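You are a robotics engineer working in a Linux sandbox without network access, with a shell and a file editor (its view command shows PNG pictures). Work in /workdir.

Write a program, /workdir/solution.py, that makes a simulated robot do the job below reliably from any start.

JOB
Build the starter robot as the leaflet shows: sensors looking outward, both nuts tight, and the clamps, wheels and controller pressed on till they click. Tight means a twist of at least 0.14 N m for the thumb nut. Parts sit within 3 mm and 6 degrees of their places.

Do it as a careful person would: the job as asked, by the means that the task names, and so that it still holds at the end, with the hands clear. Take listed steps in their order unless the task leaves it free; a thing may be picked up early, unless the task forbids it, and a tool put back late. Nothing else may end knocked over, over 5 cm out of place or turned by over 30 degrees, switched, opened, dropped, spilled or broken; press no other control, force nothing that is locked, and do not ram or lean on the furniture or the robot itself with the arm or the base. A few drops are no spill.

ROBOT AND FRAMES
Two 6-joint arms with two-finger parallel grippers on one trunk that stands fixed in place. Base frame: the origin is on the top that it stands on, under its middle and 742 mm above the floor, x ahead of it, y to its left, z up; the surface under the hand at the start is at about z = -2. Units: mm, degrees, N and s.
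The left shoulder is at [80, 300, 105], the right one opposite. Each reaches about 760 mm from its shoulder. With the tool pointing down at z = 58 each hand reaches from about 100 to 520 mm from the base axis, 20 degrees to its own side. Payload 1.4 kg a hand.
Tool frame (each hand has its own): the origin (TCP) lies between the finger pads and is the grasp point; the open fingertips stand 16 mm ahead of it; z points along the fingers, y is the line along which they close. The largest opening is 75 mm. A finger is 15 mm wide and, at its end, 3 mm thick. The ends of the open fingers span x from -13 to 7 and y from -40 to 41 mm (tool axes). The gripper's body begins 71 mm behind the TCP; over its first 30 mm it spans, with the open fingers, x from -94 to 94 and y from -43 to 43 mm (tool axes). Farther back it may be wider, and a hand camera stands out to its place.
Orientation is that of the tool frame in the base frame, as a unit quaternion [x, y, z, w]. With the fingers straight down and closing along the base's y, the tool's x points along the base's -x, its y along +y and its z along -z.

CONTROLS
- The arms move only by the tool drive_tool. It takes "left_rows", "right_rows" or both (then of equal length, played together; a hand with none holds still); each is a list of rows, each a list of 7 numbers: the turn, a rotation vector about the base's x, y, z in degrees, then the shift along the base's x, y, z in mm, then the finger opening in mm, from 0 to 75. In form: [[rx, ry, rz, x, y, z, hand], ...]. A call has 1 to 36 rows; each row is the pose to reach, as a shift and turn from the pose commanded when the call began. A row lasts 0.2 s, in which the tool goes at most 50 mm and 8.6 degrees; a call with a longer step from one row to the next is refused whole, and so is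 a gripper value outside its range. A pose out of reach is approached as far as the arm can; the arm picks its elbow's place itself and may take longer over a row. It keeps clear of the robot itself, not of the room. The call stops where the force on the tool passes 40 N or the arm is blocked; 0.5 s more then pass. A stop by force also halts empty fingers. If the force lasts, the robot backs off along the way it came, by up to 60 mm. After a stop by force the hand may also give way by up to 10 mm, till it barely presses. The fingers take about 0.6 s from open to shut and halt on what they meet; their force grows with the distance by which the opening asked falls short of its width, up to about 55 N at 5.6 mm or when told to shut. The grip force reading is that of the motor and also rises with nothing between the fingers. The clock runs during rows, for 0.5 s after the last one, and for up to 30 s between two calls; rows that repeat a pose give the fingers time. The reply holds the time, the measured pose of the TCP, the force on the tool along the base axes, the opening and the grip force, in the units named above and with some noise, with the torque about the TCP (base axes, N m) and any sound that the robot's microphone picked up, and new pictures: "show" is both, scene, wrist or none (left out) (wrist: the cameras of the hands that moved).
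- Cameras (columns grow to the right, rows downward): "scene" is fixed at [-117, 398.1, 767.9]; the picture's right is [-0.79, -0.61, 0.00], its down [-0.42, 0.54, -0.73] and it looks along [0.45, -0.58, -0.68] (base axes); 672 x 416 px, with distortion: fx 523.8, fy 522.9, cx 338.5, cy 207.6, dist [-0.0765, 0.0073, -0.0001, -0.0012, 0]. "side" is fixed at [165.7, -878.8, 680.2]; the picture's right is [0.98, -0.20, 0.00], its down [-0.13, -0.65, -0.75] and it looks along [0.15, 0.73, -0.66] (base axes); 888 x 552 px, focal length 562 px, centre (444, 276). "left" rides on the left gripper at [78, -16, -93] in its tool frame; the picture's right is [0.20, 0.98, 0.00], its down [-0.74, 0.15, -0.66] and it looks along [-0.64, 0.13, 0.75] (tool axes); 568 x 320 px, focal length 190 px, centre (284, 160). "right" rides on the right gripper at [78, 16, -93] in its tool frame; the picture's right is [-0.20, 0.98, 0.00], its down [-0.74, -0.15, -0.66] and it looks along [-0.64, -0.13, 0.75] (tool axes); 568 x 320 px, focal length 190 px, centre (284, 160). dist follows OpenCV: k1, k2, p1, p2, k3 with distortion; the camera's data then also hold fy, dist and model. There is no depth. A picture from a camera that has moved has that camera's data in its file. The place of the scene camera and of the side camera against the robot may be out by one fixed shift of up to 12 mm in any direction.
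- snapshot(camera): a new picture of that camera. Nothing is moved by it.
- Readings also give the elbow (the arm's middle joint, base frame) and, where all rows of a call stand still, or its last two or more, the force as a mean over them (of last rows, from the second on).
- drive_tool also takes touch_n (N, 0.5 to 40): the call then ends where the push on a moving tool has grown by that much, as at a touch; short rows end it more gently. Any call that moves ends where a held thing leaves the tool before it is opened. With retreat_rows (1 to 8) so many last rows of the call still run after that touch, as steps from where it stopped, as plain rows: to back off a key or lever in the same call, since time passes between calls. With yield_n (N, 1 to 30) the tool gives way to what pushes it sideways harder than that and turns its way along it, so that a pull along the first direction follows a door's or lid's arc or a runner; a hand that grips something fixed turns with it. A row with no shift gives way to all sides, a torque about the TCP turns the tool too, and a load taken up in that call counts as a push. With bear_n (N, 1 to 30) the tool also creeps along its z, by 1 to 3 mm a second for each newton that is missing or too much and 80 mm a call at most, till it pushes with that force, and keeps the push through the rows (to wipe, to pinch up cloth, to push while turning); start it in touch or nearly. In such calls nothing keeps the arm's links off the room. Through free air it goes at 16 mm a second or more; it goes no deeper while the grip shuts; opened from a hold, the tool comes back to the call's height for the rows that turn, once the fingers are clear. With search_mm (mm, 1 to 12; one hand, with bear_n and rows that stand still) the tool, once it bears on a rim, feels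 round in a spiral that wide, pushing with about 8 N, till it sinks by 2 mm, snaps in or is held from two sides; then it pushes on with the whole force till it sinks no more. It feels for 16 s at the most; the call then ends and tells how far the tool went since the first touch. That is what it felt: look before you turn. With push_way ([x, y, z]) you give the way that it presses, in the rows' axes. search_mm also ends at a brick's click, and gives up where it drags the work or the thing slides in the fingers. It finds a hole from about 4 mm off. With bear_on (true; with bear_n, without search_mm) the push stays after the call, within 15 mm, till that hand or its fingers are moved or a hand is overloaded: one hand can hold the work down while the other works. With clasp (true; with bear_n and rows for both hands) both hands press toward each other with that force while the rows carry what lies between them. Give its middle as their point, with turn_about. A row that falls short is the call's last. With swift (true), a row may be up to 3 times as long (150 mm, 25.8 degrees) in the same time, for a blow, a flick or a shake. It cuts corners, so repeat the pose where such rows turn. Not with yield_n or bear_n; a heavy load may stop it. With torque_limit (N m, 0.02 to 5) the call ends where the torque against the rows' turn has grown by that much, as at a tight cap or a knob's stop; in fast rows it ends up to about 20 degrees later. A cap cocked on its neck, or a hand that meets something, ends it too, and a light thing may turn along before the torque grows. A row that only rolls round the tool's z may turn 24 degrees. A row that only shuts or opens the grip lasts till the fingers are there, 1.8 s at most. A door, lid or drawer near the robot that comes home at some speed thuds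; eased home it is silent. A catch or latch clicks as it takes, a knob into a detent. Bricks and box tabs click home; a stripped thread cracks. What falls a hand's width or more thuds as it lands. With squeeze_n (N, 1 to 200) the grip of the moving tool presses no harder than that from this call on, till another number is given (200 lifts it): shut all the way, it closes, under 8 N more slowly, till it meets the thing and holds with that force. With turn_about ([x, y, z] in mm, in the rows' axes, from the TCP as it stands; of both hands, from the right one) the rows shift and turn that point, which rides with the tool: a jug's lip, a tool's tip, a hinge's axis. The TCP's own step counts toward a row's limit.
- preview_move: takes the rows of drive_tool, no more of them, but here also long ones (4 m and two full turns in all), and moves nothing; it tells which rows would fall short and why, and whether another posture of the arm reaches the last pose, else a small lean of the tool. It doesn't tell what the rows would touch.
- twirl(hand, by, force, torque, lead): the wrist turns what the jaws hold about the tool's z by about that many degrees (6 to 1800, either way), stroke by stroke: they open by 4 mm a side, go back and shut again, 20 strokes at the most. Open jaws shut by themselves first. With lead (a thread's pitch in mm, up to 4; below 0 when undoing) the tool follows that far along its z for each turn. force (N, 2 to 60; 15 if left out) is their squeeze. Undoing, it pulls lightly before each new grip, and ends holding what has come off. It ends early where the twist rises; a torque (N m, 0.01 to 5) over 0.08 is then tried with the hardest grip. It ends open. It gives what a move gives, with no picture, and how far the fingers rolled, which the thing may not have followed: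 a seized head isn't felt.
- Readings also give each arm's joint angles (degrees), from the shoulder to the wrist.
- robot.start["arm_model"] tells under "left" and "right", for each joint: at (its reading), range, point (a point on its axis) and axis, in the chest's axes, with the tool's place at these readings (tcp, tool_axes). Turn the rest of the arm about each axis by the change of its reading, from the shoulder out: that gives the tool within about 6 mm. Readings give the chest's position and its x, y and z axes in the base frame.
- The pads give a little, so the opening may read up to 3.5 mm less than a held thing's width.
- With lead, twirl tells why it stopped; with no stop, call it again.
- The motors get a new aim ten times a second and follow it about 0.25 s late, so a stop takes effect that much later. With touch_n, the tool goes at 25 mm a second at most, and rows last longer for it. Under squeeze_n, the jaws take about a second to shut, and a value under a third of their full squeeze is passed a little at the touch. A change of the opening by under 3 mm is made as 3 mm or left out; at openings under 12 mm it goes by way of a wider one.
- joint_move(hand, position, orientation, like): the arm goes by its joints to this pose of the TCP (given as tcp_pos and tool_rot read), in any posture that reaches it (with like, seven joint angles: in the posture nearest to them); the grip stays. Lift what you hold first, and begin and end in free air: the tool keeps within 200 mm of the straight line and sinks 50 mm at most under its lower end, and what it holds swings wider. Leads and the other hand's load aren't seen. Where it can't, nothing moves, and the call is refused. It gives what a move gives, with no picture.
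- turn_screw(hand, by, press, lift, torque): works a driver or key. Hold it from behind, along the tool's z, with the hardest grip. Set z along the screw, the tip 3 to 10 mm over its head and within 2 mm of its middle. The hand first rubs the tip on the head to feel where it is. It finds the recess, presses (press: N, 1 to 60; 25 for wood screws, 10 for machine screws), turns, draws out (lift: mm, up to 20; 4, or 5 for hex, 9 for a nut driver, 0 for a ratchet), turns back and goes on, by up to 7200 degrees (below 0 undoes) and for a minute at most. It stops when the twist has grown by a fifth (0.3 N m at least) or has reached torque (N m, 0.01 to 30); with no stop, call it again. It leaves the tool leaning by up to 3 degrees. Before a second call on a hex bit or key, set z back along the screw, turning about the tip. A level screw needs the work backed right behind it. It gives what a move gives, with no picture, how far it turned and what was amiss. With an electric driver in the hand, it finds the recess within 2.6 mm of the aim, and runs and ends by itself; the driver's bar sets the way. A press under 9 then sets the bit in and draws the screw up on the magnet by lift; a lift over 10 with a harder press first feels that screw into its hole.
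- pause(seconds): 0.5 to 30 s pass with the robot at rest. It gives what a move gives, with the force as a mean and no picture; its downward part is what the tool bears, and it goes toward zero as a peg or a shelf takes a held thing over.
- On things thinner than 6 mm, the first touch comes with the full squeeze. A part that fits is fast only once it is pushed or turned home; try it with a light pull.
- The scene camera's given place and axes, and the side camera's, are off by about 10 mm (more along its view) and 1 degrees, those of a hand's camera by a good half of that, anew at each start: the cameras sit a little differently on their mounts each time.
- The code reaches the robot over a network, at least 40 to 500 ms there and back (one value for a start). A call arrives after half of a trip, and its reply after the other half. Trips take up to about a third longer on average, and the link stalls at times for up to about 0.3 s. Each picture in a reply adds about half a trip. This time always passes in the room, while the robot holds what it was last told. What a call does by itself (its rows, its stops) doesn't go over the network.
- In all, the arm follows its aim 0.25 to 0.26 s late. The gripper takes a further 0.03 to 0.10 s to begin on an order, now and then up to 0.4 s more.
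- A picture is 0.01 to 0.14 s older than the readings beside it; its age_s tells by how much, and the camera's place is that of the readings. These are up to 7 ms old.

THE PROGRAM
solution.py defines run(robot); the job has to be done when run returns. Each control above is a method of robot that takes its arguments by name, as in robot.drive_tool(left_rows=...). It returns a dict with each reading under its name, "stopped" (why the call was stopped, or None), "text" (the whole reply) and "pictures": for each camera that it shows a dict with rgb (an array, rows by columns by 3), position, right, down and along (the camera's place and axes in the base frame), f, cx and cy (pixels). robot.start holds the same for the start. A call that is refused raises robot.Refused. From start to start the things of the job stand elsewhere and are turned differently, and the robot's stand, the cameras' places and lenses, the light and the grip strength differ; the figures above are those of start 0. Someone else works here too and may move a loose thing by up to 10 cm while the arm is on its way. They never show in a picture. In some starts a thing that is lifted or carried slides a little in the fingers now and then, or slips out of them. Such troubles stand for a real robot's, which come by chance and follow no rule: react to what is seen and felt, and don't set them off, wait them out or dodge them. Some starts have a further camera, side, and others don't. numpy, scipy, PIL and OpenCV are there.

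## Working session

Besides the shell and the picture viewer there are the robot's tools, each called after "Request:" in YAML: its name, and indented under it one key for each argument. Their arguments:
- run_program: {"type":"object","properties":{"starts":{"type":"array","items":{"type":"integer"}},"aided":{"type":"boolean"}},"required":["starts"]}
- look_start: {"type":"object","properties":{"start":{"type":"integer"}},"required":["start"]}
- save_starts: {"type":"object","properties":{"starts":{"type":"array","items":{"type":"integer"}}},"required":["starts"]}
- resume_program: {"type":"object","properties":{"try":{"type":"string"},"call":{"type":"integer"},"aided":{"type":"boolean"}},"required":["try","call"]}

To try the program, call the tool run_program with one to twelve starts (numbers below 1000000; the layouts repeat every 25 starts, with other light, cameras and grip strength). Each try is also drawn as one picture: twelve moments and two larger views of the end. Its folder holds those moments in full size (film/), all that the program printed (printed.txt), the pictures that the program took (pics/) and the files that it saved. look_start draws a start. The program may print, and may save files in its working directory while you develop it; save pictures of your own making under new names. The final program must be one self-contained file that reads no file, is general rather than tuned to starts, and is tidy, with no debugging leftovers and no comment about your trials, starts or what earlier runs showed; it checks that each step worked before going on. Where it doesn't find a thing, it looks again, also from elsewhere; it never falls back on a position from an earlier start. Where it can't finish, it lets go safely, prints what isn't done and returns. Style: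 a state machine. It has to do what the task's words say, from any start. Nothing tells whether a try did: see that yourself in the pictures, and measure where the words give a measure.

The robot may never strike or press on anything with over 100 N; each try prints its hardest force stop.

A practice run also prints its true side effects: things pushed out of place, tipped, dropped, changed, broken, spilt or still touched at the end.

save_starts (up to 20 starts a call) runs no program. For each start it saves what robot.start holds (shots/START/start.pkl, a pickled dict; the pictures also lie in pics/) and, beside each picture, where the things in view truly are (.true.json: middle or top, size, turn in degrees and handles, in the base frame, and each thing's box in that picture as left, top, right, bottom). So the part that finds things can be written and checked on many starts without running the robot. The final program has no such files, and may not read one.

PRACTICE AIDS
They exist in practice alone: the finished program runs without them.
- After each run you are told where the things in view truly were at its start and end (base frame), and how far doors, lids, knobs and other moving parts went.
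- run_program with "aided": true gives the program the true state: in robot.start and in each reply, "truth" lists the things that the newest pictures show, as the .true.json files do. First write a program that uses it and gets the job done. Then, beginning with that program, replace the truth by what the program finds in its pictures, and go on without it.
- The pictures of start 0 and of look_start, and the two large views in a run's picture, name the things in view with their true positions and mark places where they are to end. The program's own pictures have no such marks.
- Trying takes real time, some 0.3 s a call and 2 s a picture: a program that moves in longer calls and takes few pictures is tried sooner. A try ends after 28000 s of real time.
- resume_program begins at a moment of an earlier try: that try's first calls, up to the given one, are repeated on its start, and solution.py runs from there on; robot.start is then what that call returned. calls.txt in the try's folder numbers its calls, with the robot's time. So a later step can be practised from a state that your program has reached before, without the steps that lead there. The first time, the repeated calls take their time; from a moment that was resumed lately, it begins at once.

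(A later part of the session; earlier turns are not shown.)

```bash
cd /workdir; cat src/ib_survey.py src/m_builder.py
```

```text
# ------------------------------------------------------------------ looking over the table

CELLS = np.mgrid[-90:900:25, -750:751:25, 10:11].reshape(3, -1).T.astype(float)
NARROW = 14.0
CLEAR_FIND, LEAFLET_FOUND = 0.38, 150


def stated_camera(data):
    pose = shift(*data["position"])
    pose[:3, :3] = Rotation.from_matrix(np.c_[data["right"], data["down"], data["along"]]).as_matrix()
    return pose


def around(point, width):
    """A bell of height 1 over the cells of the table."""
    return np.exp(-0.5 * (length(CELLS[:, :2] - point[:2]) / width) ** 2)


class Surveyor(Watcher):
    def __init__(self, robot):
        super().__init__(robot)
        self.leaflet, self.unseen, self.upset, self.fitted = None, np.ones(len(CELLS)), set(), []
        self.odd, self.shown = np.zeros((2, len(CELLS)))
        self.views = [(arm, arm.joints, self.picture(arm, robot.start)) for arm in self.arms]

    def middle(self, thing):
        return carry(self.pose(thing), thing.kind.solid.middle)

    def all_of(self, kind):
        return [thing for thing in self.things if thing.kind is kind]

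    def loose(self, thing):
        return bool(thing.kind.colours) and not thing.seat and not self.holder(thing)

    def forget(self, thing):
        """Drops what is known of a thing and of what is fitted on it, and draws the next looks to where it was."""
        self.unseen += 3 * around(self.middle(thing), 70)
        gone = [thing] + self.fitted * (thing.kind is KINDS["chassis"])
        self.things = [other for other in self.things if other not in gone]

    def unexplained(self):
        """For each cell of the table, how much of it doesn't look bare though no known thing is near."""
        outlines = np.vstack([carry(self.pose(thing), thing.kind.skeleton) for thing in self.things if not self.holder(thing)])
        return self.odd / (self.shown + 0.3) * (KDTree(outlines[:, :2]).query(CELLS[:, :2])[0] > 25)

    def hand_views(self):
        return [(picture, self.world.tool(arm.hand, joints) @ arm.mount) for arm, joints, picture in self.views]

    def locate_leaflet(self):
        """Finds the leaflet in the first pictures, or else with the arms tucked in and turned to and fro."""
        fixed = [data for camera, data in self.robot.start["pictures"].items() if camera not in HANDS]
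        for swing in (None, 0, 35, -35, 70):
            for arm in self.arms * (swing is not None):
                goal = folded(self.views[HANDS.index(arm.hand)][1][0] + max(swing, 0) * INWARD[arm.hand], roll=swing)
                reply = self.follow(arm, postures_between(arm.hand, arm.joints, goal, 30), NARROW, show="both")
                self.views.append((arm, arm.joints, self.picture(arm, reply)))
                fixed[0] = reply["pictures"]["scene"]
            pose, score = find_leaflet([(Picture(data), stated_camera(data)) for data in fixed] + self.hand_views())
            if score > LEAFLET_FOUND:
                self.leaflet, self.leeway = self.add(KINDS["leaflet"], SAME, pose, 0), 45
                return
        raise Trouble("the leaflet was not found")

    def leave_leaflet(self, arm):
        """Takes a hand that starts near the leaflet straight away from its side or its face, and draws the arm in."""
        def spare(joints):
            return self.clearance(arm, self.world.tool(arm.hand, joints), arm.gap, self.obstacles())

        if spare(arm.joints) < 10:
            leaflet = self.pose(self.leaflet)
            along, back, _ = carry(inv(leaflet), arm.tool[:3, 3])
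            away = leaflet[:3, :3] @ ((55 * np.sign(along), -8, 0) if back > 20 else (0, -50, 0))
            arm.move(shift(*away) @ arm.tool, 12, opening=NARROW)
            goal = max((folded(arm.joints[0], fold) for fold in (DRAWN_IN, TUCKED)), key=spare)
            self.follow(arm, postures_between(arm.hand, arm.joints, goal, 25))

    def leaflet_shown(self, picture, camera):
        """How much of the leaflet's print a hand's camera has before it, above the fingers."""
        view = inv(camera) @ self.pose(self.leaflet) @ turn(x=60)
        points = carry(view, np.mgrid[-200:201:40, 20:300:40, 0:1].reshape(3, -1).T)
        shown = (points[:, 2] > 20) & picture.holds(picture.project(points)) & (points[:, 1] < np.abs(points[:, 0]))
        return shown @ np.clip(-unit(points) @ view[:3, 2], 0, 0.5)

    def refine_leaflet(self, leeway):
        """Fits the leaflet to the best views of it; from then on the arms give it this leeway."""
        views = sorted(self.hand_views(), key=lambda view: -self.leaflet_shown(*view))
        pose, score = find_leaflet(views[:7], self.pose(self.leaflet))
        if score > LEAFLET_FOUND:
            self.world.put(self.leaflet.place, pose, 0)
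            self.leeway = min(self.leeway, leeway)
        log("leaflet", pose[:2, 3], round(yaw_of(pose)), round(score))

    def kit_area(self, points):
        """How likely a part is to lie at these points: the kit is spread in front of the leaflet and beside it."""
        along, back, _ = np.moveaxis(carry(inv(self.pose(self.leaflet)), points), -1, 0)
        return (np.clip((590 - np.abs(along)) / 170, 0, 1) * np.clip((560 + back) / 160, 0, 1) *
                (back < np.where(np.abs(along) < 200, 20, 170)))

    def sharpness(self, arm, tool):
        """For each cell of the table, how well the hand's camera shows it from this pose, from 0 to 1."""
        picture, view, hand = self.views[HANDS.index(arm.hand)][2], inv(tool @ arm.mount), inv(arm.mount)
        points = carry(view, CELLS)
        seen = (points[:, 2] > 20) & picture.holds(picture.project(points), 22) & (length(points) < FARTHEST + 40)
        scene = [(fingers(NARROW + 10), hand), (fingers(0), hand), (housing(arm.hand, NARROW), hand), (FOOTED, view),
                 (LEAFLET, view @ self.pose(self.leaflet))]
        seen[seen] = render(scene, points[seen] / points[seen, 2:], np.zeros(3))[0] < 0
        return seen * np.clip((FARTHEST + 40 - length(points)) / 150, 0, 1)

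    def viewpoints(self):
        """The poses from which the table can be looked at, each with its arm and what it shows of the table and of the leaflet."""
        found, obstacles = [], self.obstacles()
        stances = [(reach, 105, 0, roll) for reach in (170, 250, 330, 410) for roll in (-100, -50, 0, 50, 100)]
        stances += [(reach, height, tilt, roll) for reach, height, tilt in ((490, 105, -15), (580, 105, -35)) for roll in (-80, -35, 0, 35, 80)]
        for arm, swing, (reach, height, tilt, roll) in itertools.product(self.arms, range(-75, 106, 15), stances):
            tool = (shift(*BASE[arm.hand][:2], height) @ turn(z=swing * INWARD[arm.hand]) @ shift(reach) @
                    turn(y=tilt) @ DOWN @ turn(z=roll))
            if (self.kit_area(tool[:3, 3]) > 0 and joint_room(arm.joints_for(tool)) > 2 and
                    self.clearance(arm, tool, NARROW, obstacles) > 12):
                found.append((arm, tool, np.r_[self.sharpness(arm, tool), self.leaflet_shown(self.views[0][2], tool @ arm.mount)]))
        return found

    def spot(self, arm, picture):
        """The clear finds of a picture, no two at one place, and the kinds looked for; doubtful ones draw the next looks."""
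        chassis = KINDS["chassis"]
        built = [thing for thing in self.things if thing.seat or self.holder(thing) or thing is self.leaflet]
        built += self.all_of(chassis) * any(thing.seat for thing in built)
        robot = [(FOOTED, inv(arm.camera)), (HAND.solid, inv(arm.camera) @ self.other(arm).tool)]
        view = Overhead(picture, arm.camera, self.world.table, self.scene(arm, built) + robot, self.kit_area)
        kinds = [kind for kind in KINDS.values() if kind.colours and sum(thing.kind is kind for thing in built) < kind.count]
        if self.fitted and chassis in kinds:
            pieces = CHASSIS.pieces + [piece for thing in self.fitted for piece in placed(thing.offset, thing.kind.solid.pieces)]
            colours = [BLUE, *{thing.kind.colours[0] for thing in self.fitted} - {BLACK, CREAM}]
            finds = [replace(find, kind=chassis, support=find.support * (1 + len(self.fitted) / 60))
                     for find in view.finds(replace(chassis, solid=Solid(pieces), colours=colours), [SAME])]
            kinds = [chassis]
        else:
            finds = [find for kind in kinds for find in view.finds(kind, kind.rests if kind in self.upset else [SAME])]
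        clear = []
        for find in sorted(finds, key=lambda find: -find.score - find.support - min(find.kind.solid.radius, 30) / 100):
            if any(length(unit(find.middle) * length(other.middle) - other.middle) <
                   0.75 * max(find.kind.solid.radius, min(other.kind.solid.radius, 45)) for other in clear):
                continue
            if find.support > CLEAR_FIND and find.shown > 0.7 and find.hue > 0:
                clear.append(find)
            elif find.support > 0.3 and find.hue > 0.3 and len(self.all_of(find.kind)) < find.kind.count:
                self.unseen *= 1 + 3 * around(carry(arm.camera, find.middle), 20)
        return clear, view, kinds

    def surprise(self, arm, find, thing):
        """The slopes, weight and size of the turn and shift from where a thing is expected to a find."""
        middle, found = self.middle(thing), arm.camera @ find.pose
        slopes = self.world.slopes(arm.hand, arm.joints, thing.place, shift(*middle))[2:]
        sight_line, period = np.r_[0, unit(carry(arm.camera, find.middle) - arm.camera[:3, 3])], thing.kind.period(find.rest)
        yaw = (yaw_of(found @ inv(self.pose(thing))) + period / 2) % period - period / 2
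        alike = find.rest is thing.offset and abs(yaw) < 30
        weight = np.diag([alike * (period > 45) / 7 ** 2, *[1 / 2.5 ** 2] * 3]) - np.outer(sight_line, sight_line) / 2.51 ** 2
        return slopes, weight, np.r_[yaw, carry(arm.camera, find.middle) - middle], alike

    def oddness(self, arm, find, thing):
        slopes, weight, miss, _ = self.surprise(arm, find, thing)
        return miss @ np.linalg.solve(np.eye(4) + weight @ slopes @ self.world.cov @ slopes.T, weight @ miss)

    def credit(self, arm, find, thing):
        """Learns from a find that shows this thing."""
        slopes, weight, miss, alike = self.surprise(arm, find, thing)
        self.world.learn(slopes, weight, weight @ miss)
        worth = np.clip((find.support - 0.3) / 0.15, 0, 1.5) * min(250 / length(find.middle), 1) ** 2
        thing.belief, thing.lead = min(thing.belief + worth, 2.3), min(thing.lead + (1 if alike else -1) * find.lead * worth, 0.3)
        if thing.lead < 0:
            thing.offset, thing.lead = find.rest, -thing.lead
            self.world.put(thing.place, arm.camera @ find.pose @ inv(find.rest), (3, 3, 7))

    def scan(self, arm, reply):
        """Takes in the parts that the picture of a reply shows, and doubts those that it should show and doesn't."""
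        picture = self.picture(arm, reply)
        self.views.append((arm, arm.joints, picture))
        self.unseen *= 1 - 0.8 * self.sharpness(arm, arm.tool)
        finds, view, kinds = self.spot(arm, picture)
        self.odd, self.shown = view.clutter(CELLS) + (self.odd, self.shown)
        missed = [thing for thing in self.things if self.loose(thing) and thing.kind in kinds]
        while finds:
            pairs = [(self.oddness(arm, find, thing), find, thing) for find in finds for thing in missed if thing.kind is find.kind]
            oddness, find, thing = min(pairs + [(20, finds[0], None)], key=lambda pair: pair[0])
            finds.remove(find)
            missed = [other for other in missed if other is not thing]
            self.credit(arm, find, thing or self.add(find.kind, find.rest, arm.camera @ find.pose, (200, 200, 40)))
        for thing in missed:
            thing.belief -= 0.7 * view.shows(carry(inv(arm.camera), self.middle(thing)))
        self.weed(missed)

    def weed(self, missed):
        """Forgets things that are disbelieved, one too many of their kind, or a piece of a larger one."""
        for kind in KINDS.values():
            ranked = sorted(self.all_of(kind), key=lambda thing: -thing.belief - 9 * (not self.loose(thing)) + 0.1 * (thing in missed))
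            larger = [other for other in self.things if other.kind.solid.radius > kind.solid.radius + 5 and other.belief > 1]
            for index, thing in enumerate(ranked):
                within = any(other.kind.solid.distance(carry(inv(self.pose(other)), [self.middle(thing)]), 9) < 3 and
                             (other not in missed or thing in missed) for other in larger)
                if self.loose(thing) and (thing.belief < 0 or within or (index >= kind.count and ranked[kind.count - 1].sure)):
                    self.things.remove(thing)

    def lacking(self, kinds):
        return [kind for kind in kinds if sum(thing.sure for thing in self.all_of(kind)) < kind.count]

    def at_hand(self, kind):
        """Whether a loose part of this kind is known for sure."""
        return any(thing.sure and self.loose(thing) for thing in self.all_of(kind))

    def survey(self, kinds, looks, enough=lambda: False):
        """Looks from one place after another till all parts of these kinds are known for sure, or enough is."""
        used = []
        for count in range(looks):
            if not self.lacking(kinds) or enough():
                break
            if self.leeway and count in (3, 6, 10):
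                self.refine_leaflet(60 / count)
            if count in (0, 3, 6, 10):
                viewpoints = self.viewpoints()
            interest = self.unseen * self.kit_area(CELLS) * np.maximum(40 * self.unexplained() - 5, 1)
            interest *= any(len(self.all_of(kind)) < kind.count for kind in kinds)
            interest += sum(4 * around(self.middle(thing), 15) for thing in self.things if thing.kind in kinds and not thing.sure)
            interest = np.r_[interest, 3 * (self.leeway > 30)]
            arm, tool, _ = max(viewpoints, key=lambda view: view[2] @ interest * all(length(apart(view[1], old)) > 30 for old in used))
            used.append(tool)
            with contextlib.suppress(Trouble):
                self.scan(arm, self.travel(arm, arm.joints_for(tool), None if arm.held else NARROW, show="wrist"))


# ------------------------------------------------------------------ the state machine

PARTS = [kind for kind in KINDS.values() if kind.pinches]
PATIENCE = 8


class Builder(Fastener):
    """Each state is a method that does one step and gives the next state."""

    def __init__(self, robot):
        super().__init__(robot)
        self.part = self.taking = self.putting = self.trouble = None

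    def build(self, state):
        while state:
            try:
                state = state()
            except (Trouble, ArithmeticError, LookupError, ValueError) as trouble:
                log("TROUBLE", repr(trouble), where(trouble))
                self.trouble = trouble
                if isinstance(trouble, Awkward) and self.slides < 3:
                    state = self.shift_chassis
                elif isinstance(trouble, Unhandy) and self.drags < 5:
                    state = self.draw_near
                else:
                    self.setbacks += 1
                    state = self.recover if self.setbacks < PATIENCE else self.finish

    def open_seats(self):
        """The empty seats of the leaflet's first step that is not done."""
        empty = [seat for seat in SEATS if not any(thing.seat is seat for thing in self.fitted)]
        return [seat for seat in empty if seat.kind is empty[0].kind]

    def orient(self):
        self.locate_leaflet()
        for arm in self.arms:
            self.leave_leaflet(arm)
        self.survey(PARTS, 36)
        self.refine_leaflet(0)
        return self.choose

    def choose(self):
        log("", save(self))
        seats = self.open_seats()
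        if any(thing not in self.things for thing in self.fitted) or not self.all_of(KINDS["chassis"]):
            return self.seek_chassis
        if not all(thing.home for thing in self.fitted):
            return self.fasten
        if not seats:
            return self.finish
        if all(thing.seat for thing in self.all_of(seats[0].kind)):
            return self.seek_part
        if self.setbacks in (2, 4, 6) and self.trouble:
            return self.put_aside
        self.part, self.taking, self.putting = self.plan(seats)
        return self.deliver if self.holder(self.part) else self.take

    def seek_chassis(self):
        self.survey([KINDS["chassis"]], 25)
        if self.lacking([KINDS["chassis"]]):
            raise Trouble("the chassis was not found")
        for thing in self.fitted:
            thing.place = self.chassis.place
        self.things += self.fitted
        return self.choose

    def seek_part(self):
        kind = self.open_seats()[0].kind
        for looks in (6, 25):
            self.survey([kind], looks, lambda: self.at_hand(kind))
            self.upset |= set(self.lacking([kind]))
        if all(thing.seat for thing in self.all_of(kind)):
            raise Trouble(f"no {kind.name} was found")
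        return self.choose

    def take(self):
        self.pick(self.part, self.taking)
        return self.deliver

    def deliver(self):
        if self.putting.station.seat:
            self.fit(self.part, self.putting)
            return self.tick_off if self.part.home else self.choose
        self.set_down(self.part, self.putting)
        self.stops += 1
        if self.stops > 4:
            raise Trouble(f"the {self.part.kind.name} does not come to lie right")
        return self.choose

    def tick_off(self):
        """A part is home, so the next one gets the full patience."""
        self.setbacks = self.slides = self.drags = self.stops = 0
        return self.choose

    def put_aside(self):
        """Empties the hands, so that a part can be taken afresh."""
        self.trouble = None
        for arm in self.arms:
            if arm.held:
                self.set_down(arm.held, self.plan_rest(arm))
        return self.choose

    def shift_chassis(self):
        self.slides += 1
        self.lift_hands()
        self.slide(*self.plan_slide())
        return self.choose

    def draw_near(self):
        self.drags += 1
        self.drag(self.trouble.thing, *self.plan_drag(self.trouble.thing))
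        return self.choose

    def fasten(self):
        part = self.part = next(thing for thing in self.fitted if not thing.home)
        if part.tries > (1 if part.proud > part.seat.snug + 1.5 else 3 if part.seat.hold else 2):
            return self.take_out
        ways = {"motor": self.press_on, "clamp": self.press_on, "wheel": self.squeeze_on, "nut": self.screw_down, "controller": self.press_on}
        ways.get(part.kind.name, self.press_again)(part)
        if not part.home:
            raise Trouble(f"the {part.kind.name} is not fast")
        return self.tick_off

    def take_out(self):
        """Takes a part that has missed its seat off the chassis again."""
        part, stance = self.part, self.stance_at(self.part.kind, self.pose(self.part), self.part)
        self.fitted.remove(part)
        part.seat, part.place = None, self.world.new_place()
        self.world.put(part.place, self.pose(self.chassis), 2)
        self.pick(part, stance)
        return self.choose

    def recover(self):
        """Forgets what was lost and takes the hands up out of the work."""
        if isinstance(self.trouble, Lost):
            thing, arm = self.trouble.thing, self.holder(self.trouble.thing)
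            if not arm or arm.gap < 6:
                self.forget(thing)
            if arm and arm.gap < 6:
                arm.held = None
                self.upset.add(thing.kind)
            if thing.seat:
                self.fitted.remove(thing)
                self.upset.add(thing.kind)
        self.lift_hands()
        return self.choose

    def lift_hands(self):
        for arm in sorted(self.arms, key=lambda arm: arm.busy):
            if arm.tool[2, 3] < self.world.table + 85:
                arm.command, arm.busy = None, False
                arm.move(shift(z=10) @ arm.tool @ shift(z=arm.tool[2, 3] - self.world.table - 85), 8)

    def finish(self):
        """Puts down what is held, takes the hands clear of the work and tells what isn't done."""
        trouble = self.trouble
        for step in (self.lift_hands, self.put_aside, *(functools.partial(self.stand_back, arm) for arm in self.arms)):
            with contextlib.suppress(Trouble, ArithmeticError, LookupError, ValueError):
                step()
        left = [seat.kind.name for seat in SEATS if not any(thing.seat is seat and thing.home for thing in self.fitted)]
        print(f"Stopped because {trouble}. Not done: {', '.join(left)}." if left else "The starter robot is built.")

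    def stand_back(self, arm):
        self.make_way(arm, self.middle(self.chassis)[None] + [(0, 0, 0), (0, 0, 100)])


def run(robot):
    builder = Builder(robot)
    builder.build(builder.orient)
```

```bash
cd /workdir; cat src/j_plans.py src/l_fastening.py
```

```text
# ------------------------------------------------------------------ choosing arms, grasps and places

LOOSE, HOVER = 3.0, 50.0
RELAY_COST = 12.0
FOOTPRINT = np.vstack([np.linspace(a, b, 9) for a, b in itertools.pairwise(
    [(30, -60, 0), (46, -44, 0), (59, 8, 0), (59, 48, 0), (46, 60, 0), (0, 60, 0), (-46, 60, 0), (-59, 48, 0), (-59, 8, 0), (-46, -44, 0), (-30, -60, 0), (30, -60, 0)])])
ELBOW_ROOM = np.vstack([FOOTPRINT[::5], [(x, y, 0) for x in (-80, 80) for y in (5, 28, 50)]])
HULL_CORNERS = HAND_HULL.corners[ConvexHull(HAND_HULL.corners).vertices]


@dataclass(eq=False)
class Stance:
    """How an arm holds a part at a station: the grasp, the twin of the part that it is taken on, and the fingers' opening."""
    station: "Station"
    arm: Arm
    grasp: Grasp
    twin: np.ndarray
    gap: float
    cost: float = 0.0


class Station:
    """A pose of a part and the ways in which the arms can hold it there; their room is checked when they are asked for."""

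    def __init__(self, room, kind, pose, obstacles, cost=0.0, seat=None, rest=None, lies=None):
        self.room, self.kind, self.pose, self.obstacles, self.checked = room, kind, pose, obstacles, {}
        self.seat, self.rest, self.lies = seat, rest, lies
        self.tools = (pose @ np.array(kind.twins))[None] @ np.array([grasp.tool for grasp in kind.grasps])[:, None]
        self.hovers, self.way_in = self.tools @ shift(z=-HOVER), shift(z=12)
        lean = np.arccos(np.clip(-self.tools[..., 2, 2], -1, 1)) / RAD
        cost = cost + (lean / (11 if seat else kind.easy_tilt)) ** 2 + np.array([grasp.pinch.cost / 2 for grasp in kind.grasps])[:, None]
        cost = cost + room.dice.uniform(0, 4 * room.setbacks, cost.shape)
        if seat:
            chassis = pose @ inv(seat.pose)
            self.hovers = shift(*chassis[:3, :3] @ seat.way * (seat.entry + 3) + (0, 0, 25)) @ self.tools
            self.tools = shift(*chassis[:3, :3] @ seat.way * seat.short) @ self.tools
            self.way_in = shift(*chassis[:3, :3] @ seat.way * (seat.entry + 7 - seat.short))
            flat_view = np.maximum(0.72 - self.tools[..., 2, :3] @ (0.6, 0, -0.8), 0) * seat.way[2]
            cost = cost + 1 - self.tools[..., :2, 0] @ unit(chassis[:2, 3] - pose[:2, 3]) + (flat_view / 0.05) ** 2
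        height = (self.tools[..., 2, :3] @ HULL_CORNERS.T).min(-1) + self.tools[..., 2, 3] - room.world.table
        self.costs = []
        for arm in room.arms:
            off = room.world.state[FIRST[arm.hand] + OFFSETS]
            spare = np.minimum(*(joint_room(inverse(arm.hand, tools) - off) for tools in (self.tools, self.hovers)))
            crowded = np.maximum(320 - length(pose[:2, 3] - BASE[room.other(arm).hand][:2]), 0) / 6
            self.costs.append(np.where((spare > 4) & (lean < (3 if seat and seat.hold == "thread" else 62)) & (height > 2), cost + crowded + np.maximum(16 - spare, 0) ** 2 / 40, np.inf))
        self.bounds = np.min(self.costs, axis=2)

    def surcharge(self, costs):
        """Adds to what each arm's stances cost."""
        self.costs = [old + new for old, new in zip(self.costs, costs)]
        self.bounds = np.min(self.costs, axis=2)

    def best(self, side, index):
        """The cheapest stance with room for this arm and grasp, or None."""
        if (side, index) not in self.checked:
            arm, grasp, costs = self.room.arms[side], self.kind.grasps[index], self.costs[side][index]
            pinch, best = grasp.pinch, None
            rooms = {LOOSE: 0} if self.seat else {pinch.room: 0, pinch.room / 2: pinch.room / 2}
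            for twin, (room, extra) in itertools.product(np.argsort(costs), rooms.items()):
                if costs[twin] + extra >= (best.cost if best else np.inf):
                    continue
                tool, hover = self.room.over_floor(self.tools[index, twin], pinch), self.hovers[index, twin]
                raised = tool[2, 3] - self.tools[index, twin, 2, 3]
                spare = AMPLE if raised < 7 else -1
                for pose in (tool, between(tool, hover, 0.3), hover, self.way_in @ tool):
                    spare = min(spare, self.room.clearance(arm, pose, pinch.width + room, self.obstacles)) if spare > -1 else spare
                cost = costs[twin] + extra + 6 * max(1.5 - spare, 0) + 20 * (raised > 5)
                if spare > (-0.5 if self.seat else 0.5) and cost < (best.cost if best else np.inf):
                    best = Stance(self, arm, grasp, self.kind.twins[twin], pinch.width + room, cost)
            self.checked[side, index] = best
            self.bounds[side, index] = best.cost if best else np.inf
        return self.checked[side, index]


class InHand:
    """Stands for the station of a part that an arm holds already."""

    def __init__(self, arm):
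        self.bounds = np.full((len(HANDS), len(arm.held.kind.grasps)), np.inf)
        misses = [length(to_step(arm.held.offset @ grasp.tool)) for grasp in arm.held.kind.grasps]
        key = HANDS.index(arm.hand), np.argmin(misses)
        self.bounds[key], self.checked = 0, {key: Stance(self, arm, arm.grasp, SAME, 0)}

    def best(self, side, index):
        return self.checked[side, index]


def carry_costs(heres, theres):
    """The least that it can cost to carry a part from each of some stations to each of others."""
    bounds = np.array([there.bounds for there in theres]).reshape(len(theres), -1)
    return np.array([(here.bounds.ravel() + bounds).min(1) for here in heres])


def settle(here, there):
    """The two stances that seem cheapest for a carry, or None if they had yet to be checked."""
    key = np.unravel_index((here.bounds + there.bounds).argmin(), here.bounds.shape)
    if key in here.checked and key in there.checked:
        return here.best(*key), there.best(*key)
    if here.best(*key):
        there.best(*key)
    return None


def first_carry(starts, goals, relays=(), stops=0):
    """The cost and the first two stances of the cheapest way from a start to a goal with so many stops at relays."""
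    legs = list(zip([starts] + [[take for _, take in relays]] * stops, [[put for put, _ in relays]] * stops + [goals]))
    while starts and goals and (relays or not stops):
        totals, sources = np.zeros(len(starts)), []
        for heres, theres in legs:
            costs = totals[:, None] + carry_costs(heres, theres)
            totals = costs.min(0)
            sources.append(costs.argmin(0))
        if np.isinf(totals.min()):
            break
        index, carries = totals.argmin(), []
        for (heres, theres), source in zip(legs[::-1], sources[::-1]):
            carries.append(settle(heres[source[index]], theres[index]))
            index = source[index]
        if all(carries):
            return totals.min(), carries[-1]
    return np.inf, None


def near_side(points):
    """The pinches on the near side of a part with these points, in a frame at its top whose x leads away from the arm."""
    def width(depth):
        return np.ptp(np.r_[0, points[points[:, 0] < depth, 1]])

    pinches = [Pinch(shift(-short, 0, -drop) @ turn(y=-lean), min(2 * np.abs(points[:, 1]).max(), 60),
                     3 * short - 3 * drop + 25 * (width(12 - short) - width(5.5 - short)))
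               for short, drop, lean in itertools.product((0, 3, 6, 9, 13), (2, 6), (0, 3, 5, 6.5, 8))]
    return Kind("near side of a part", 0, MOTOR, pinches=pinches)


def awkwardness(chassis):
    """How badly the chassis stands for one hand to work on its rear while the other holds its front."""
    rear, front, costs = carry(chassis, (0, 45, 0))[:2], carry(chassis, (0, -17, 0))[:2], []
    for worker, helper in itertools.permutations(BASE[hand][:2] for hand in HANDS):
        strains = np.maximum(np.abs([length(rear - worker) - 320, length(front - helper) - 440]) - (60, 90), 0) / 25
        facing = np.arccos(np.clip(unit(front - rear) @ unit(unit(helper - front) + unit(rear - worker)), -1, 1)) / RAD
        costs.append(strains @ strains + (facing / 20) ** 2)
    return min(costs)


class Planner(Surveyor):
    @property
    def chassis(self):
        return self.all_of(KINDS["chassis"])[0]

    def over_floor(self, tool, pinch):
        """The tool's pose, raised as far as its fingertips need to clear the floor of the pinch."""
        lowest = carry(tool, finger_shape(round(pinch.gap))[0].corners)[:, 2].min()
        return shift(z=max(self.world.table + pinch.floor - lowest, 0)) @ tool

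    def room_at(self, points, *ignored):
        """How far each of these points on the table is from the nearest thing."""
        outlines = [carry(pose, kind.skeleton) for kind, pose in self.obstacles(*ignored)]
        outlines += [FOOTED.skeleton(15), CELLS[self.unexplained() > 0.25]]
        behind = carry(inv(self.pose(self.leaflet)), points)[:, 1] > -30
        return KDTree(np.vstack(outlines)[:, :2]).query(points[:, :2])[0] * (self.kit_area(points) > 0.4) * ~behind

    def free_spots(self, kind, *ignored):
        """Roomy places that were seen to be bare and that one arm or both reach well, each with a cost."""
        room = self.room_at(CELLS, *ignored) - kind.solid.radius
        strain = [(np.maximum(np.abs(length(CELLS[:, :2] - BASE[hand][:2]) - 330) - 70, 0) / 50) ** 2 for hand in HANDS]
        cost = np.where(room > 18, (np.maximum(70 - room, 0) / 25) ** 2 + 30 * np.maximum(0.8 - self.shown, 0), np.inf)
        cost += length(CELLS - self.middle(self.chassis)) / 150
        spots = {}
        for wanted in (*strain, sum(strain)):
            total = cost + wanted
            for _ in range(3):
                spots[total.argmin()] = cost[total.argmin()]
                total = np.where(length(CELLS - CELLS[total.argmin()]) < 60, np.inf, total)
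        return [(CELLS[index], cost) for index, cost in spots.items()]

    def relays(self, kind, *ignored):
        """Pairs of stations at which a part can be put down, if need be leaning so that it tips upright, and taken again."""
        obstacles, pairs = self.obstacles(*ignored), []
        for ((x, y, _), cost), (rest, leans) in itertools.product(self.free_spots(kind, *ignored), kind.stands()):
            for yaw in np.arange(0, kind.period(rest), 45):
                lies = shift(x, y, self.world.table) @ turn(z=yaw) @ rest
                take = Station(self, kind, lies, obstacles)
                for lean in leans:
                    pose = lies @ turn(*lean)
                    pose = shift(z=self.world.table - carry(pose, kind.solid.corners)[:, 2].min()) @ pose
                    pairs.append((Station(self, kind, pose, obstacles, RELAY_COST + cost + (length(lean) / 9) ** 2, rest=rest, lies=lies), take))
        return pairs

    def seat_stations(self, seats):
        """The stations of those seats to which nothing on the table bars the way."""
        chassis, others = self.pose(self.chassis), self.obstacles(self.chassis, *self.fitted)

        def free(seat):
            poses = [chassis @ shift(*np.multiply(seat.way, height)) @ seat.pose for height in (2, seat.entry, seat.entry + 9)]
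            return all(gap_between((seat.kind.solid, seat.kind.skeleton), (kind.solid, kind.skeleton), inv(pose) @ other) > 4
                       for pose in poses for kind, other in others)

        return [Station(self, seat.kind, chassis @ seat.pose, self.obstacles(), seat=seat) for seat in seats if free(seat)]

    def plan_slide(self):
        """The part by which to slide the chassis over the table to a handier pose, and the stances at both ends."""
        handle = next((thing for thing in self.fitted if thing.kind is KINDS["deck"]), self.chassis)
        built, start = [self.chassis, *self.fitted], self.pose(self.chassis)
        offset, steps = inv(start) @ self.pose(handle), np.arange(-150, 151, 15)
        moves = [(shift(x, y) @ start @ turn(z=yaw), np.hypot(x, y) / 60 + abs(yaw) / 90)
                 for x in steps for y in steps for yaw in range(-105, 106, 15) if np.hypot(x, y) + abs(yaw) >= 30]
        rooms = self.room_at(np.vstack([carry(pose, ELBOW_ROOM) for pose, _ in moves]), *built).reshape(len(moves), -1).min(1)
        costs = [cost + awkwardness(pose) + max(25 - room, 0) ** 2 / 30 for (pose, cost), room in zip(moves, rooms)]
        moves = [(costs[index], moves[index][0]) for index in np.argsort(costs)]
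        moves = moves[:200] + moves[200:3000:6]
        swept = [carry(between(start, pose, share), FOOTPRINT) for _, pose in moves for share in np.linspace(0, 1, 9)]
        rooms = self.room_at(np.reshape(swept, (-1, 3)), *built).reshape(-1, 9, len(FOOTPRINT)).min(2)
        tight = np.maximum(np.minimum(rooms[:, 0], 16) - rooms.min(1), 0) ** 2 / 12 + 4 * (rooms[:, 1:] < 4).sum(1) ** 2
        obstacles = self.obstacles(*built)
        goals = [Station(self, handle.kind, moves[index][1] @ offset, obstacles, moves[index][0] + tight[index])
                 for index in np.argsort([cost for cost, _ in moves] + tight)[:120]]
        here = Station(self, handle.kind, start @ offset, self.obstacles(handle))
        here.surcharge([np.inf if arm.held else 0 for arm in self.arms])
        stances = first_carry([here], goals)[1]
        if not stances:
            raise Trouble("the chassis cannot be brought to a handier place")
        log("slide", stances[0].arm.hand, apart(start, stances[1].station.pose @ inv(offset)), round(awkwardness(start)), round(awkwardness(stances[1].station.pose @ inv(offset))), round(stances[1].cost))
        return handle, *stances

    def stance_at(self, kind, pose, *ignored):
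        """The best stance for taking hold of a part at this pose."""
        station = Station(self, kind, pose, self.obstacles(*ignored))
        stances = first_carry([station], [station])[1]
        if not stances:
            raise Awkward(f"no hand gets at the {kind.name}")
        return stances[0]

    def plan_drag(self, thing):
        """The stance in which the fingertips get at a part that no hand can take, and the step by which to draw it."""
        points, obstacles = carry(self.pose(thing), thing.kind.skeleton), self.obstacles(thing)
        tops = points[points[:, 2] > points[:, 2].max() - 1]
        stations = [Station(self, PAW, shift(*tops[length(tops - tops.mean(0)).argmin()]), obstacles, 80 * (self.drags != 4))]
        for arm, slant in itertools.product(self.arms, (0, -12, 12, -25, 25)):
            x, y, _ = self.middle(thing) - BASE[arm.hand]
            top = shift(*self.middle(thing)[:2], tops[:, 2].max()) @ turn(z=np.arctan2(y, x) / RAD + slant)
            stations.append(Station(self, near_side(carry(inv(top), points)), top, obstacles))
        stances = min((first_carry([station], [station]) for station in stations), key=lambda way: way[0])[1]
        if not stances:
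            raise Trouble(f"the {thing.kind.name} is out of reach")
        station = stances[0].station
        arm, tool, middle = stances[0].arm, station.pose @ stances[0].twin @ stances[0].grasp.tool, self.middle(thing)

        def cost(step):
            over = middle[None] + step + (0, 0, 100)
            tall = min(FIXTURES.distance(over, 150), LEAFLET.distance(carry(inv(self.pose(self.leaflet)), over), 150))
            rooms = self.room_at(np.vstack(np.linspace(points, points + step, 6)), thing).reshape(6, -1).min(1)
            blocked = min(joint_room(arm.joints_for(shift(*step) @ tool)) - 3, self.clearance(arm, shift(*step) @ tool, stances[0].gap, obstacles)) < 0
            return max(length(over[0] - BASE[arm.hand]), 500) - tall - min(rooms[-1], 25) + 3 * np.maximum(6 - rooms, 0).sum() + 500 * blocked

        return stances[0], min((carry(turn(z=angle), (reach, 0, 0)) for angle in range(0, 360, 15) for reach in (22, 42, 85)[:2 + (stances[0].gap > 0)]), key=cost)

    def plan_rest(self, arm):
        """The stance in which to put down what an arm holds."""
        stances = first_carry([InHand(arm)], [put for put, _ in self.relays(arm.held.kind)])[1]
        if not stances:
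            raise Trouble(f"there is no place to put the {arm.held.kind.name}")
        return stances[1]

    def plan(self, seats):
        """The part to take next for one of these seats, and the stances to take it and to put it."""
        kind = seats[0].kind
        starts = ({InHand(arm): arm.held for arm in self.arms if arm.held} or
                  {Station(self, kind, self.pose(thing), self.obstacles(thing), 5 * (not thing.sure)): thing
                   for thing in self.all_of(kind) if self.loose(thing)})
        goals, relays = self.seat_stations(seats), None
        if not first_carry(goals, goals)[1]:
            raise Awkward(f"no hand gets at the place of the {kind.name}")
        cost, stances = first_carry(list(starts), goals)
        for stops in (1, 2, 3):
            if cost > (RELAY_COST + 8) * stops ** 2:
                relays = relays or self.relays(kind)
                cost, stances = min((cost, stances), first_carry(list(starts), goals, relays, stops), key=lambda way: way[0])
        if not stances:
            thing = max(starts.values(), key=lambda thing: thing.belief)
            raise Trouble(f"the {kind.name} cannot be brought to its place") if self.holder(thing) else Unhandy(thing)
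        log("plan", kind.name, round(cost), stances[0].arm.hand, self.middle(starts[stances[0].station])[:2], stances[1].station.pose[:2, 3], tilts(stances))
        return starts[stances[0].station], *stances


# ------------------------------------------------------------------ making parts fast

SNUG_TWIST, TIGHT_TWIST, THREAD = 0.11, 0.26, 6.05 * 360


class Fastener(Handler):
    def squeeze_on(self, wheel):
        """Presses a wheel home between its hub and the back of its motor."""
        motor = min((thing for thing in self.fitted if thing.kind is KINDS["motor"]), key=lambda thing: length(apart(thing.offset, wheel.offset)[3:]))
        stance = self.stance_at(AXLE_ENDS, self.pose(motor))
        arm = stance.arm
        self.straddle(self.chassis, stance, motor.offset)
        for force in (20, 35, 55):
            if not self.clicked:
                self.touch_look(arm, arm.grip(0, squeeze_n=force, show="wrist"))
                log("  squeezed", force, arm.gap, truth(self, wheel))
        width = arm.gap + 1
        self.release(arm, width)
        self.inspect(arm, wheel)
        if width < 46 and not wheel.home:
            raise Lost(wheel)

    def press_on(self, thing):
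        """Presses a part from above with the shut fingertips till it clicks, or once if it has no catch."""
        top = shift(*carry(thing.offset, thing.kind.solid.middle)[:2], carry(thing.offset, thing.kind.solid.corners)[:, 2].max())
        stance, force = self.stance_at(FINGERTIPS, self.pose(self.chassis) @ top), 24
        arm = stance.arm
        self.straddle(self.chassis, stance, top)
        lag = arm.lag
        for _ in range(3 if thing.seat.hold else 1):
            if not self.clicked:
                force = self.press(arm, thing.seat, lag, force)
                log("  pressed", round(force), to_step(inv(self.pose(self.chassis) @ top) @ arm.tool @ shift(z=16))[3:] + (0, 0, thing.proud), truth(self, thing))
        self.inspect(arm, thing)

    def press_again(self, thing):
        """Takes hold of a part that stands proud of its seat and presses it in."""
        stance = self.stance_at(thing.kind, self.pose(thing), thing)
        arm = stance.arm
        self.straddle(self.chassis, stance, between(thing.seat.pose, thing.offset, 0.7))
        lag = arm.lag
        arm.grip(0, squeeze_n=45)
        self.press(arm, thing.seat, lag, 0.9 * HARDEST if thing.seat.snug else 12)
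        self.release(arm, stance.grasp.pinch.width)
        self.inspect(arm, thing)

    def bracing(self, helper, nut):
        """The stance in which the helper holds the chassis down and leaves the most room over the nut, or None."""
        middle, worker = self.middle(nut), self.other(helper)
        forearm = np.linspace(middle[:2], BASE[worker.hand][:2], 8)
        stations = [Station(self, BRACE, self.pose(self.chassis) @ spot, self.obstacles()) for spot in BRACE_SPOTS]
        for station in stations:
            hull = (station.tools[..., :3, :3] @ HAND_POINTS[::3].T + station.tools[..., :3, 3:]).swapaxes(-1, -2) - middle
            near = np.hypot(length(hull[..., :2]), 3 * np.maximum(45 - hull[..., 2], 0)).min(-1)
            wrist = length((station.tools @ (-44, 0, -240, 1))[..., None, :2] - forearm).min(-1)
            crowding = np.maximum(125 - near, 0) / 2 + np.maximum(210 - wrist, 0) / 3
            station.surcharge([crowding if arm is helper else np.inf for arm in self.arms])
        stances = first_carry(stations, stations)[1]
        return stances and stances[0]

    def nut_tool(self, nut, angle):
        return self.pose(self.chassis) @ nut.seat.pose @ turn(z=-angle) @ ON_THREAD.tool

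    def stroke(self, brace, nut):
        """The longest run of angles through which the hand that does not brace can turn the nut."""
        arm, obstacles, gap = self.other(brace.arm), self.obstacles(nut), ON_THREAD.pinch.gap
        helper = brace.station.pose @ brace.twin @ brace.grasp.tool
        links = link_points(brace.arm.hand, brace.arm.joints_for(helper))[:-6, None]

        def clear_of_helper(tool):
            return (self.clearance(arm, tool, gap, [(HAND, helper)]) > 12 and
                    length(link_points(arm.hand, arm.joints_for(tool))[:-6] - links).min() > 120)

        def free(tool):
            return (joint_room(arm.joints_for(tool)) > 6 and self.clearance(arm, tool, gap, obstacles) > -1 and
                    clear_of_helper(tool) and clear_of_helper(tool @ shift(z=-HOVER)))

        marks = "".join("x" if free(self.nut_tool(nut, angle)) else "-" for angle in range(0, 360, 8))
        return 8 * np.arange(*max(re.finditer("x*", 2 * marks), key=lambda run: len(run[0])).span())

    def twist(self, arm, nut, angles):
        """Turns a nut through one stroke, in ever smaller steps as it comes down and grows tight, and lets go."""
        lag, angle, twists = arm.lag, angles[0], [0]
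        arm.grip(0, squeeze_n=200)
        if abs(arm.gap - ON_THREAD.pinch.width) > 4:
            arm.grip(ON_THREAD.pinch.gap)
            raise Lost(nut) if self.setbacks else Trouble("the fingers missed the nut")
        while angle < angles[-1] and not nut.home:
            step = min(3 if nut.twist > SNUG_TWIST else max(THREAD - 150 - nut.screwed, 16), angles[-1] - angle)
            postures = [arm.joints_for(self.nut_tool(nut, mark)) for mark in np.linspace(angle, angle + step, int(step / 8.1) + 2)]
            arm.send([joints + lag + arm.strain(joints, self.middle(nut), (0, 0, -2)) for joints in postures])
            angle, nut.screwed, nut.twist = angle + step, nut.screwed + step, max(arm.torque[2], nut.twist - 0.02)
            twists.append(arm.torque[2])
            nut.home = np.mean(twists[-2:]) > TIGHT_TWIST
        log("  twist", len(twists) - 1, np.mean(twists[-2:]))
        arm.send([arm.joints + lag], ON_THREAD.pinch.gap)

    def turn_back(self, arm, nut, angles):
        """Lifts the open fingers off a nut, turns them back to the start of their stroke and sets them on again."""
        over = shift(z=-15)
        marks = [arm.joints_for(arm.tool @ over)] + [arm.joints_for(self.nut_tool(nut, angle) @ over) for angle in angles[::-1]]
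        marks = [joints for joints in marks[:-1] if joints[5] <= marks[0][5]] + marks[-1:]
        postures = arm.line(arm.tool @ over, 5) + [joints for pair in zip(marks, marks[1:]) for joints in postures_between(arm.hand, *pair, 48)]
        if self.touch_look(arm, arm.send(np.add(postures + marks[-1:], arm.free_lag), show="wrist"))[self.chassis] < 0.8 * SEEN:
            raise Trouble("the chassis gave way")
        arm.settle(self.nut_tool(nut, angles[0]) @ over, 4)
        arm.settle(self.nut_tool(nut, angles[0]), 2)
        log("    ", truth(self, nut))

    def screw_down(self, nut):
        """Turns a nut down stroke by stroke till it is tight, while the other hand holds the chassis."""
        braces = filter(None, (self.bracing(arm, nut) for arm in self.arms))
        brace, angles = max(((brace, self.stroke(brace, nut)) for brace in braces), key=lambda way: len(way[1]), default=(None, []))
        log("brace", brace and (brace.arm.hand, round(brace.cost)), 8 * len(angles))
        if len(angles) < (12 if awkwardness(self.pose(self.chassis)) > 3 and self.slides < 2 else 5):
            raise Awkward("the two hands have no room at the nut")
        helper, arm = brace.arm, self.other(brace.arm)
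        self.straddle(self.chassis, brace, inv(self.pose(self.chassis)) @ brace.station.pose)
        lag, helper.busy = helper.lag, True
        helper.ease(lag + helper.strain(helper.joints, carry(helper.tool, (0, 0, 16)), (0, 0, -18)))
        self.world.loosen(self.chassis.place, 2)
        self.straddle(self.chassis, Stance(None, arm, ON_THREAD, turn(z=-angles[0]), ON_THREAD.pinch.gap), nut.seat.pose)
        braced, most = helper.tool, max(nut.screwed, THREAD) + 360
        self.twist(arm, nut, angles)
        while not nut.home and nut.screwed < most and length(apart(braced, helper.tool)[3:]) < 12:
            self.turn_back(arm, nut, angles)
            self.twist(arm, nut, angles)
        self.touch_look(arm, self.withdraw(arm))
        helper.ease(lag)
        self.touch_look(helper, self.withdraw(helper))
        helper.busy = False
```

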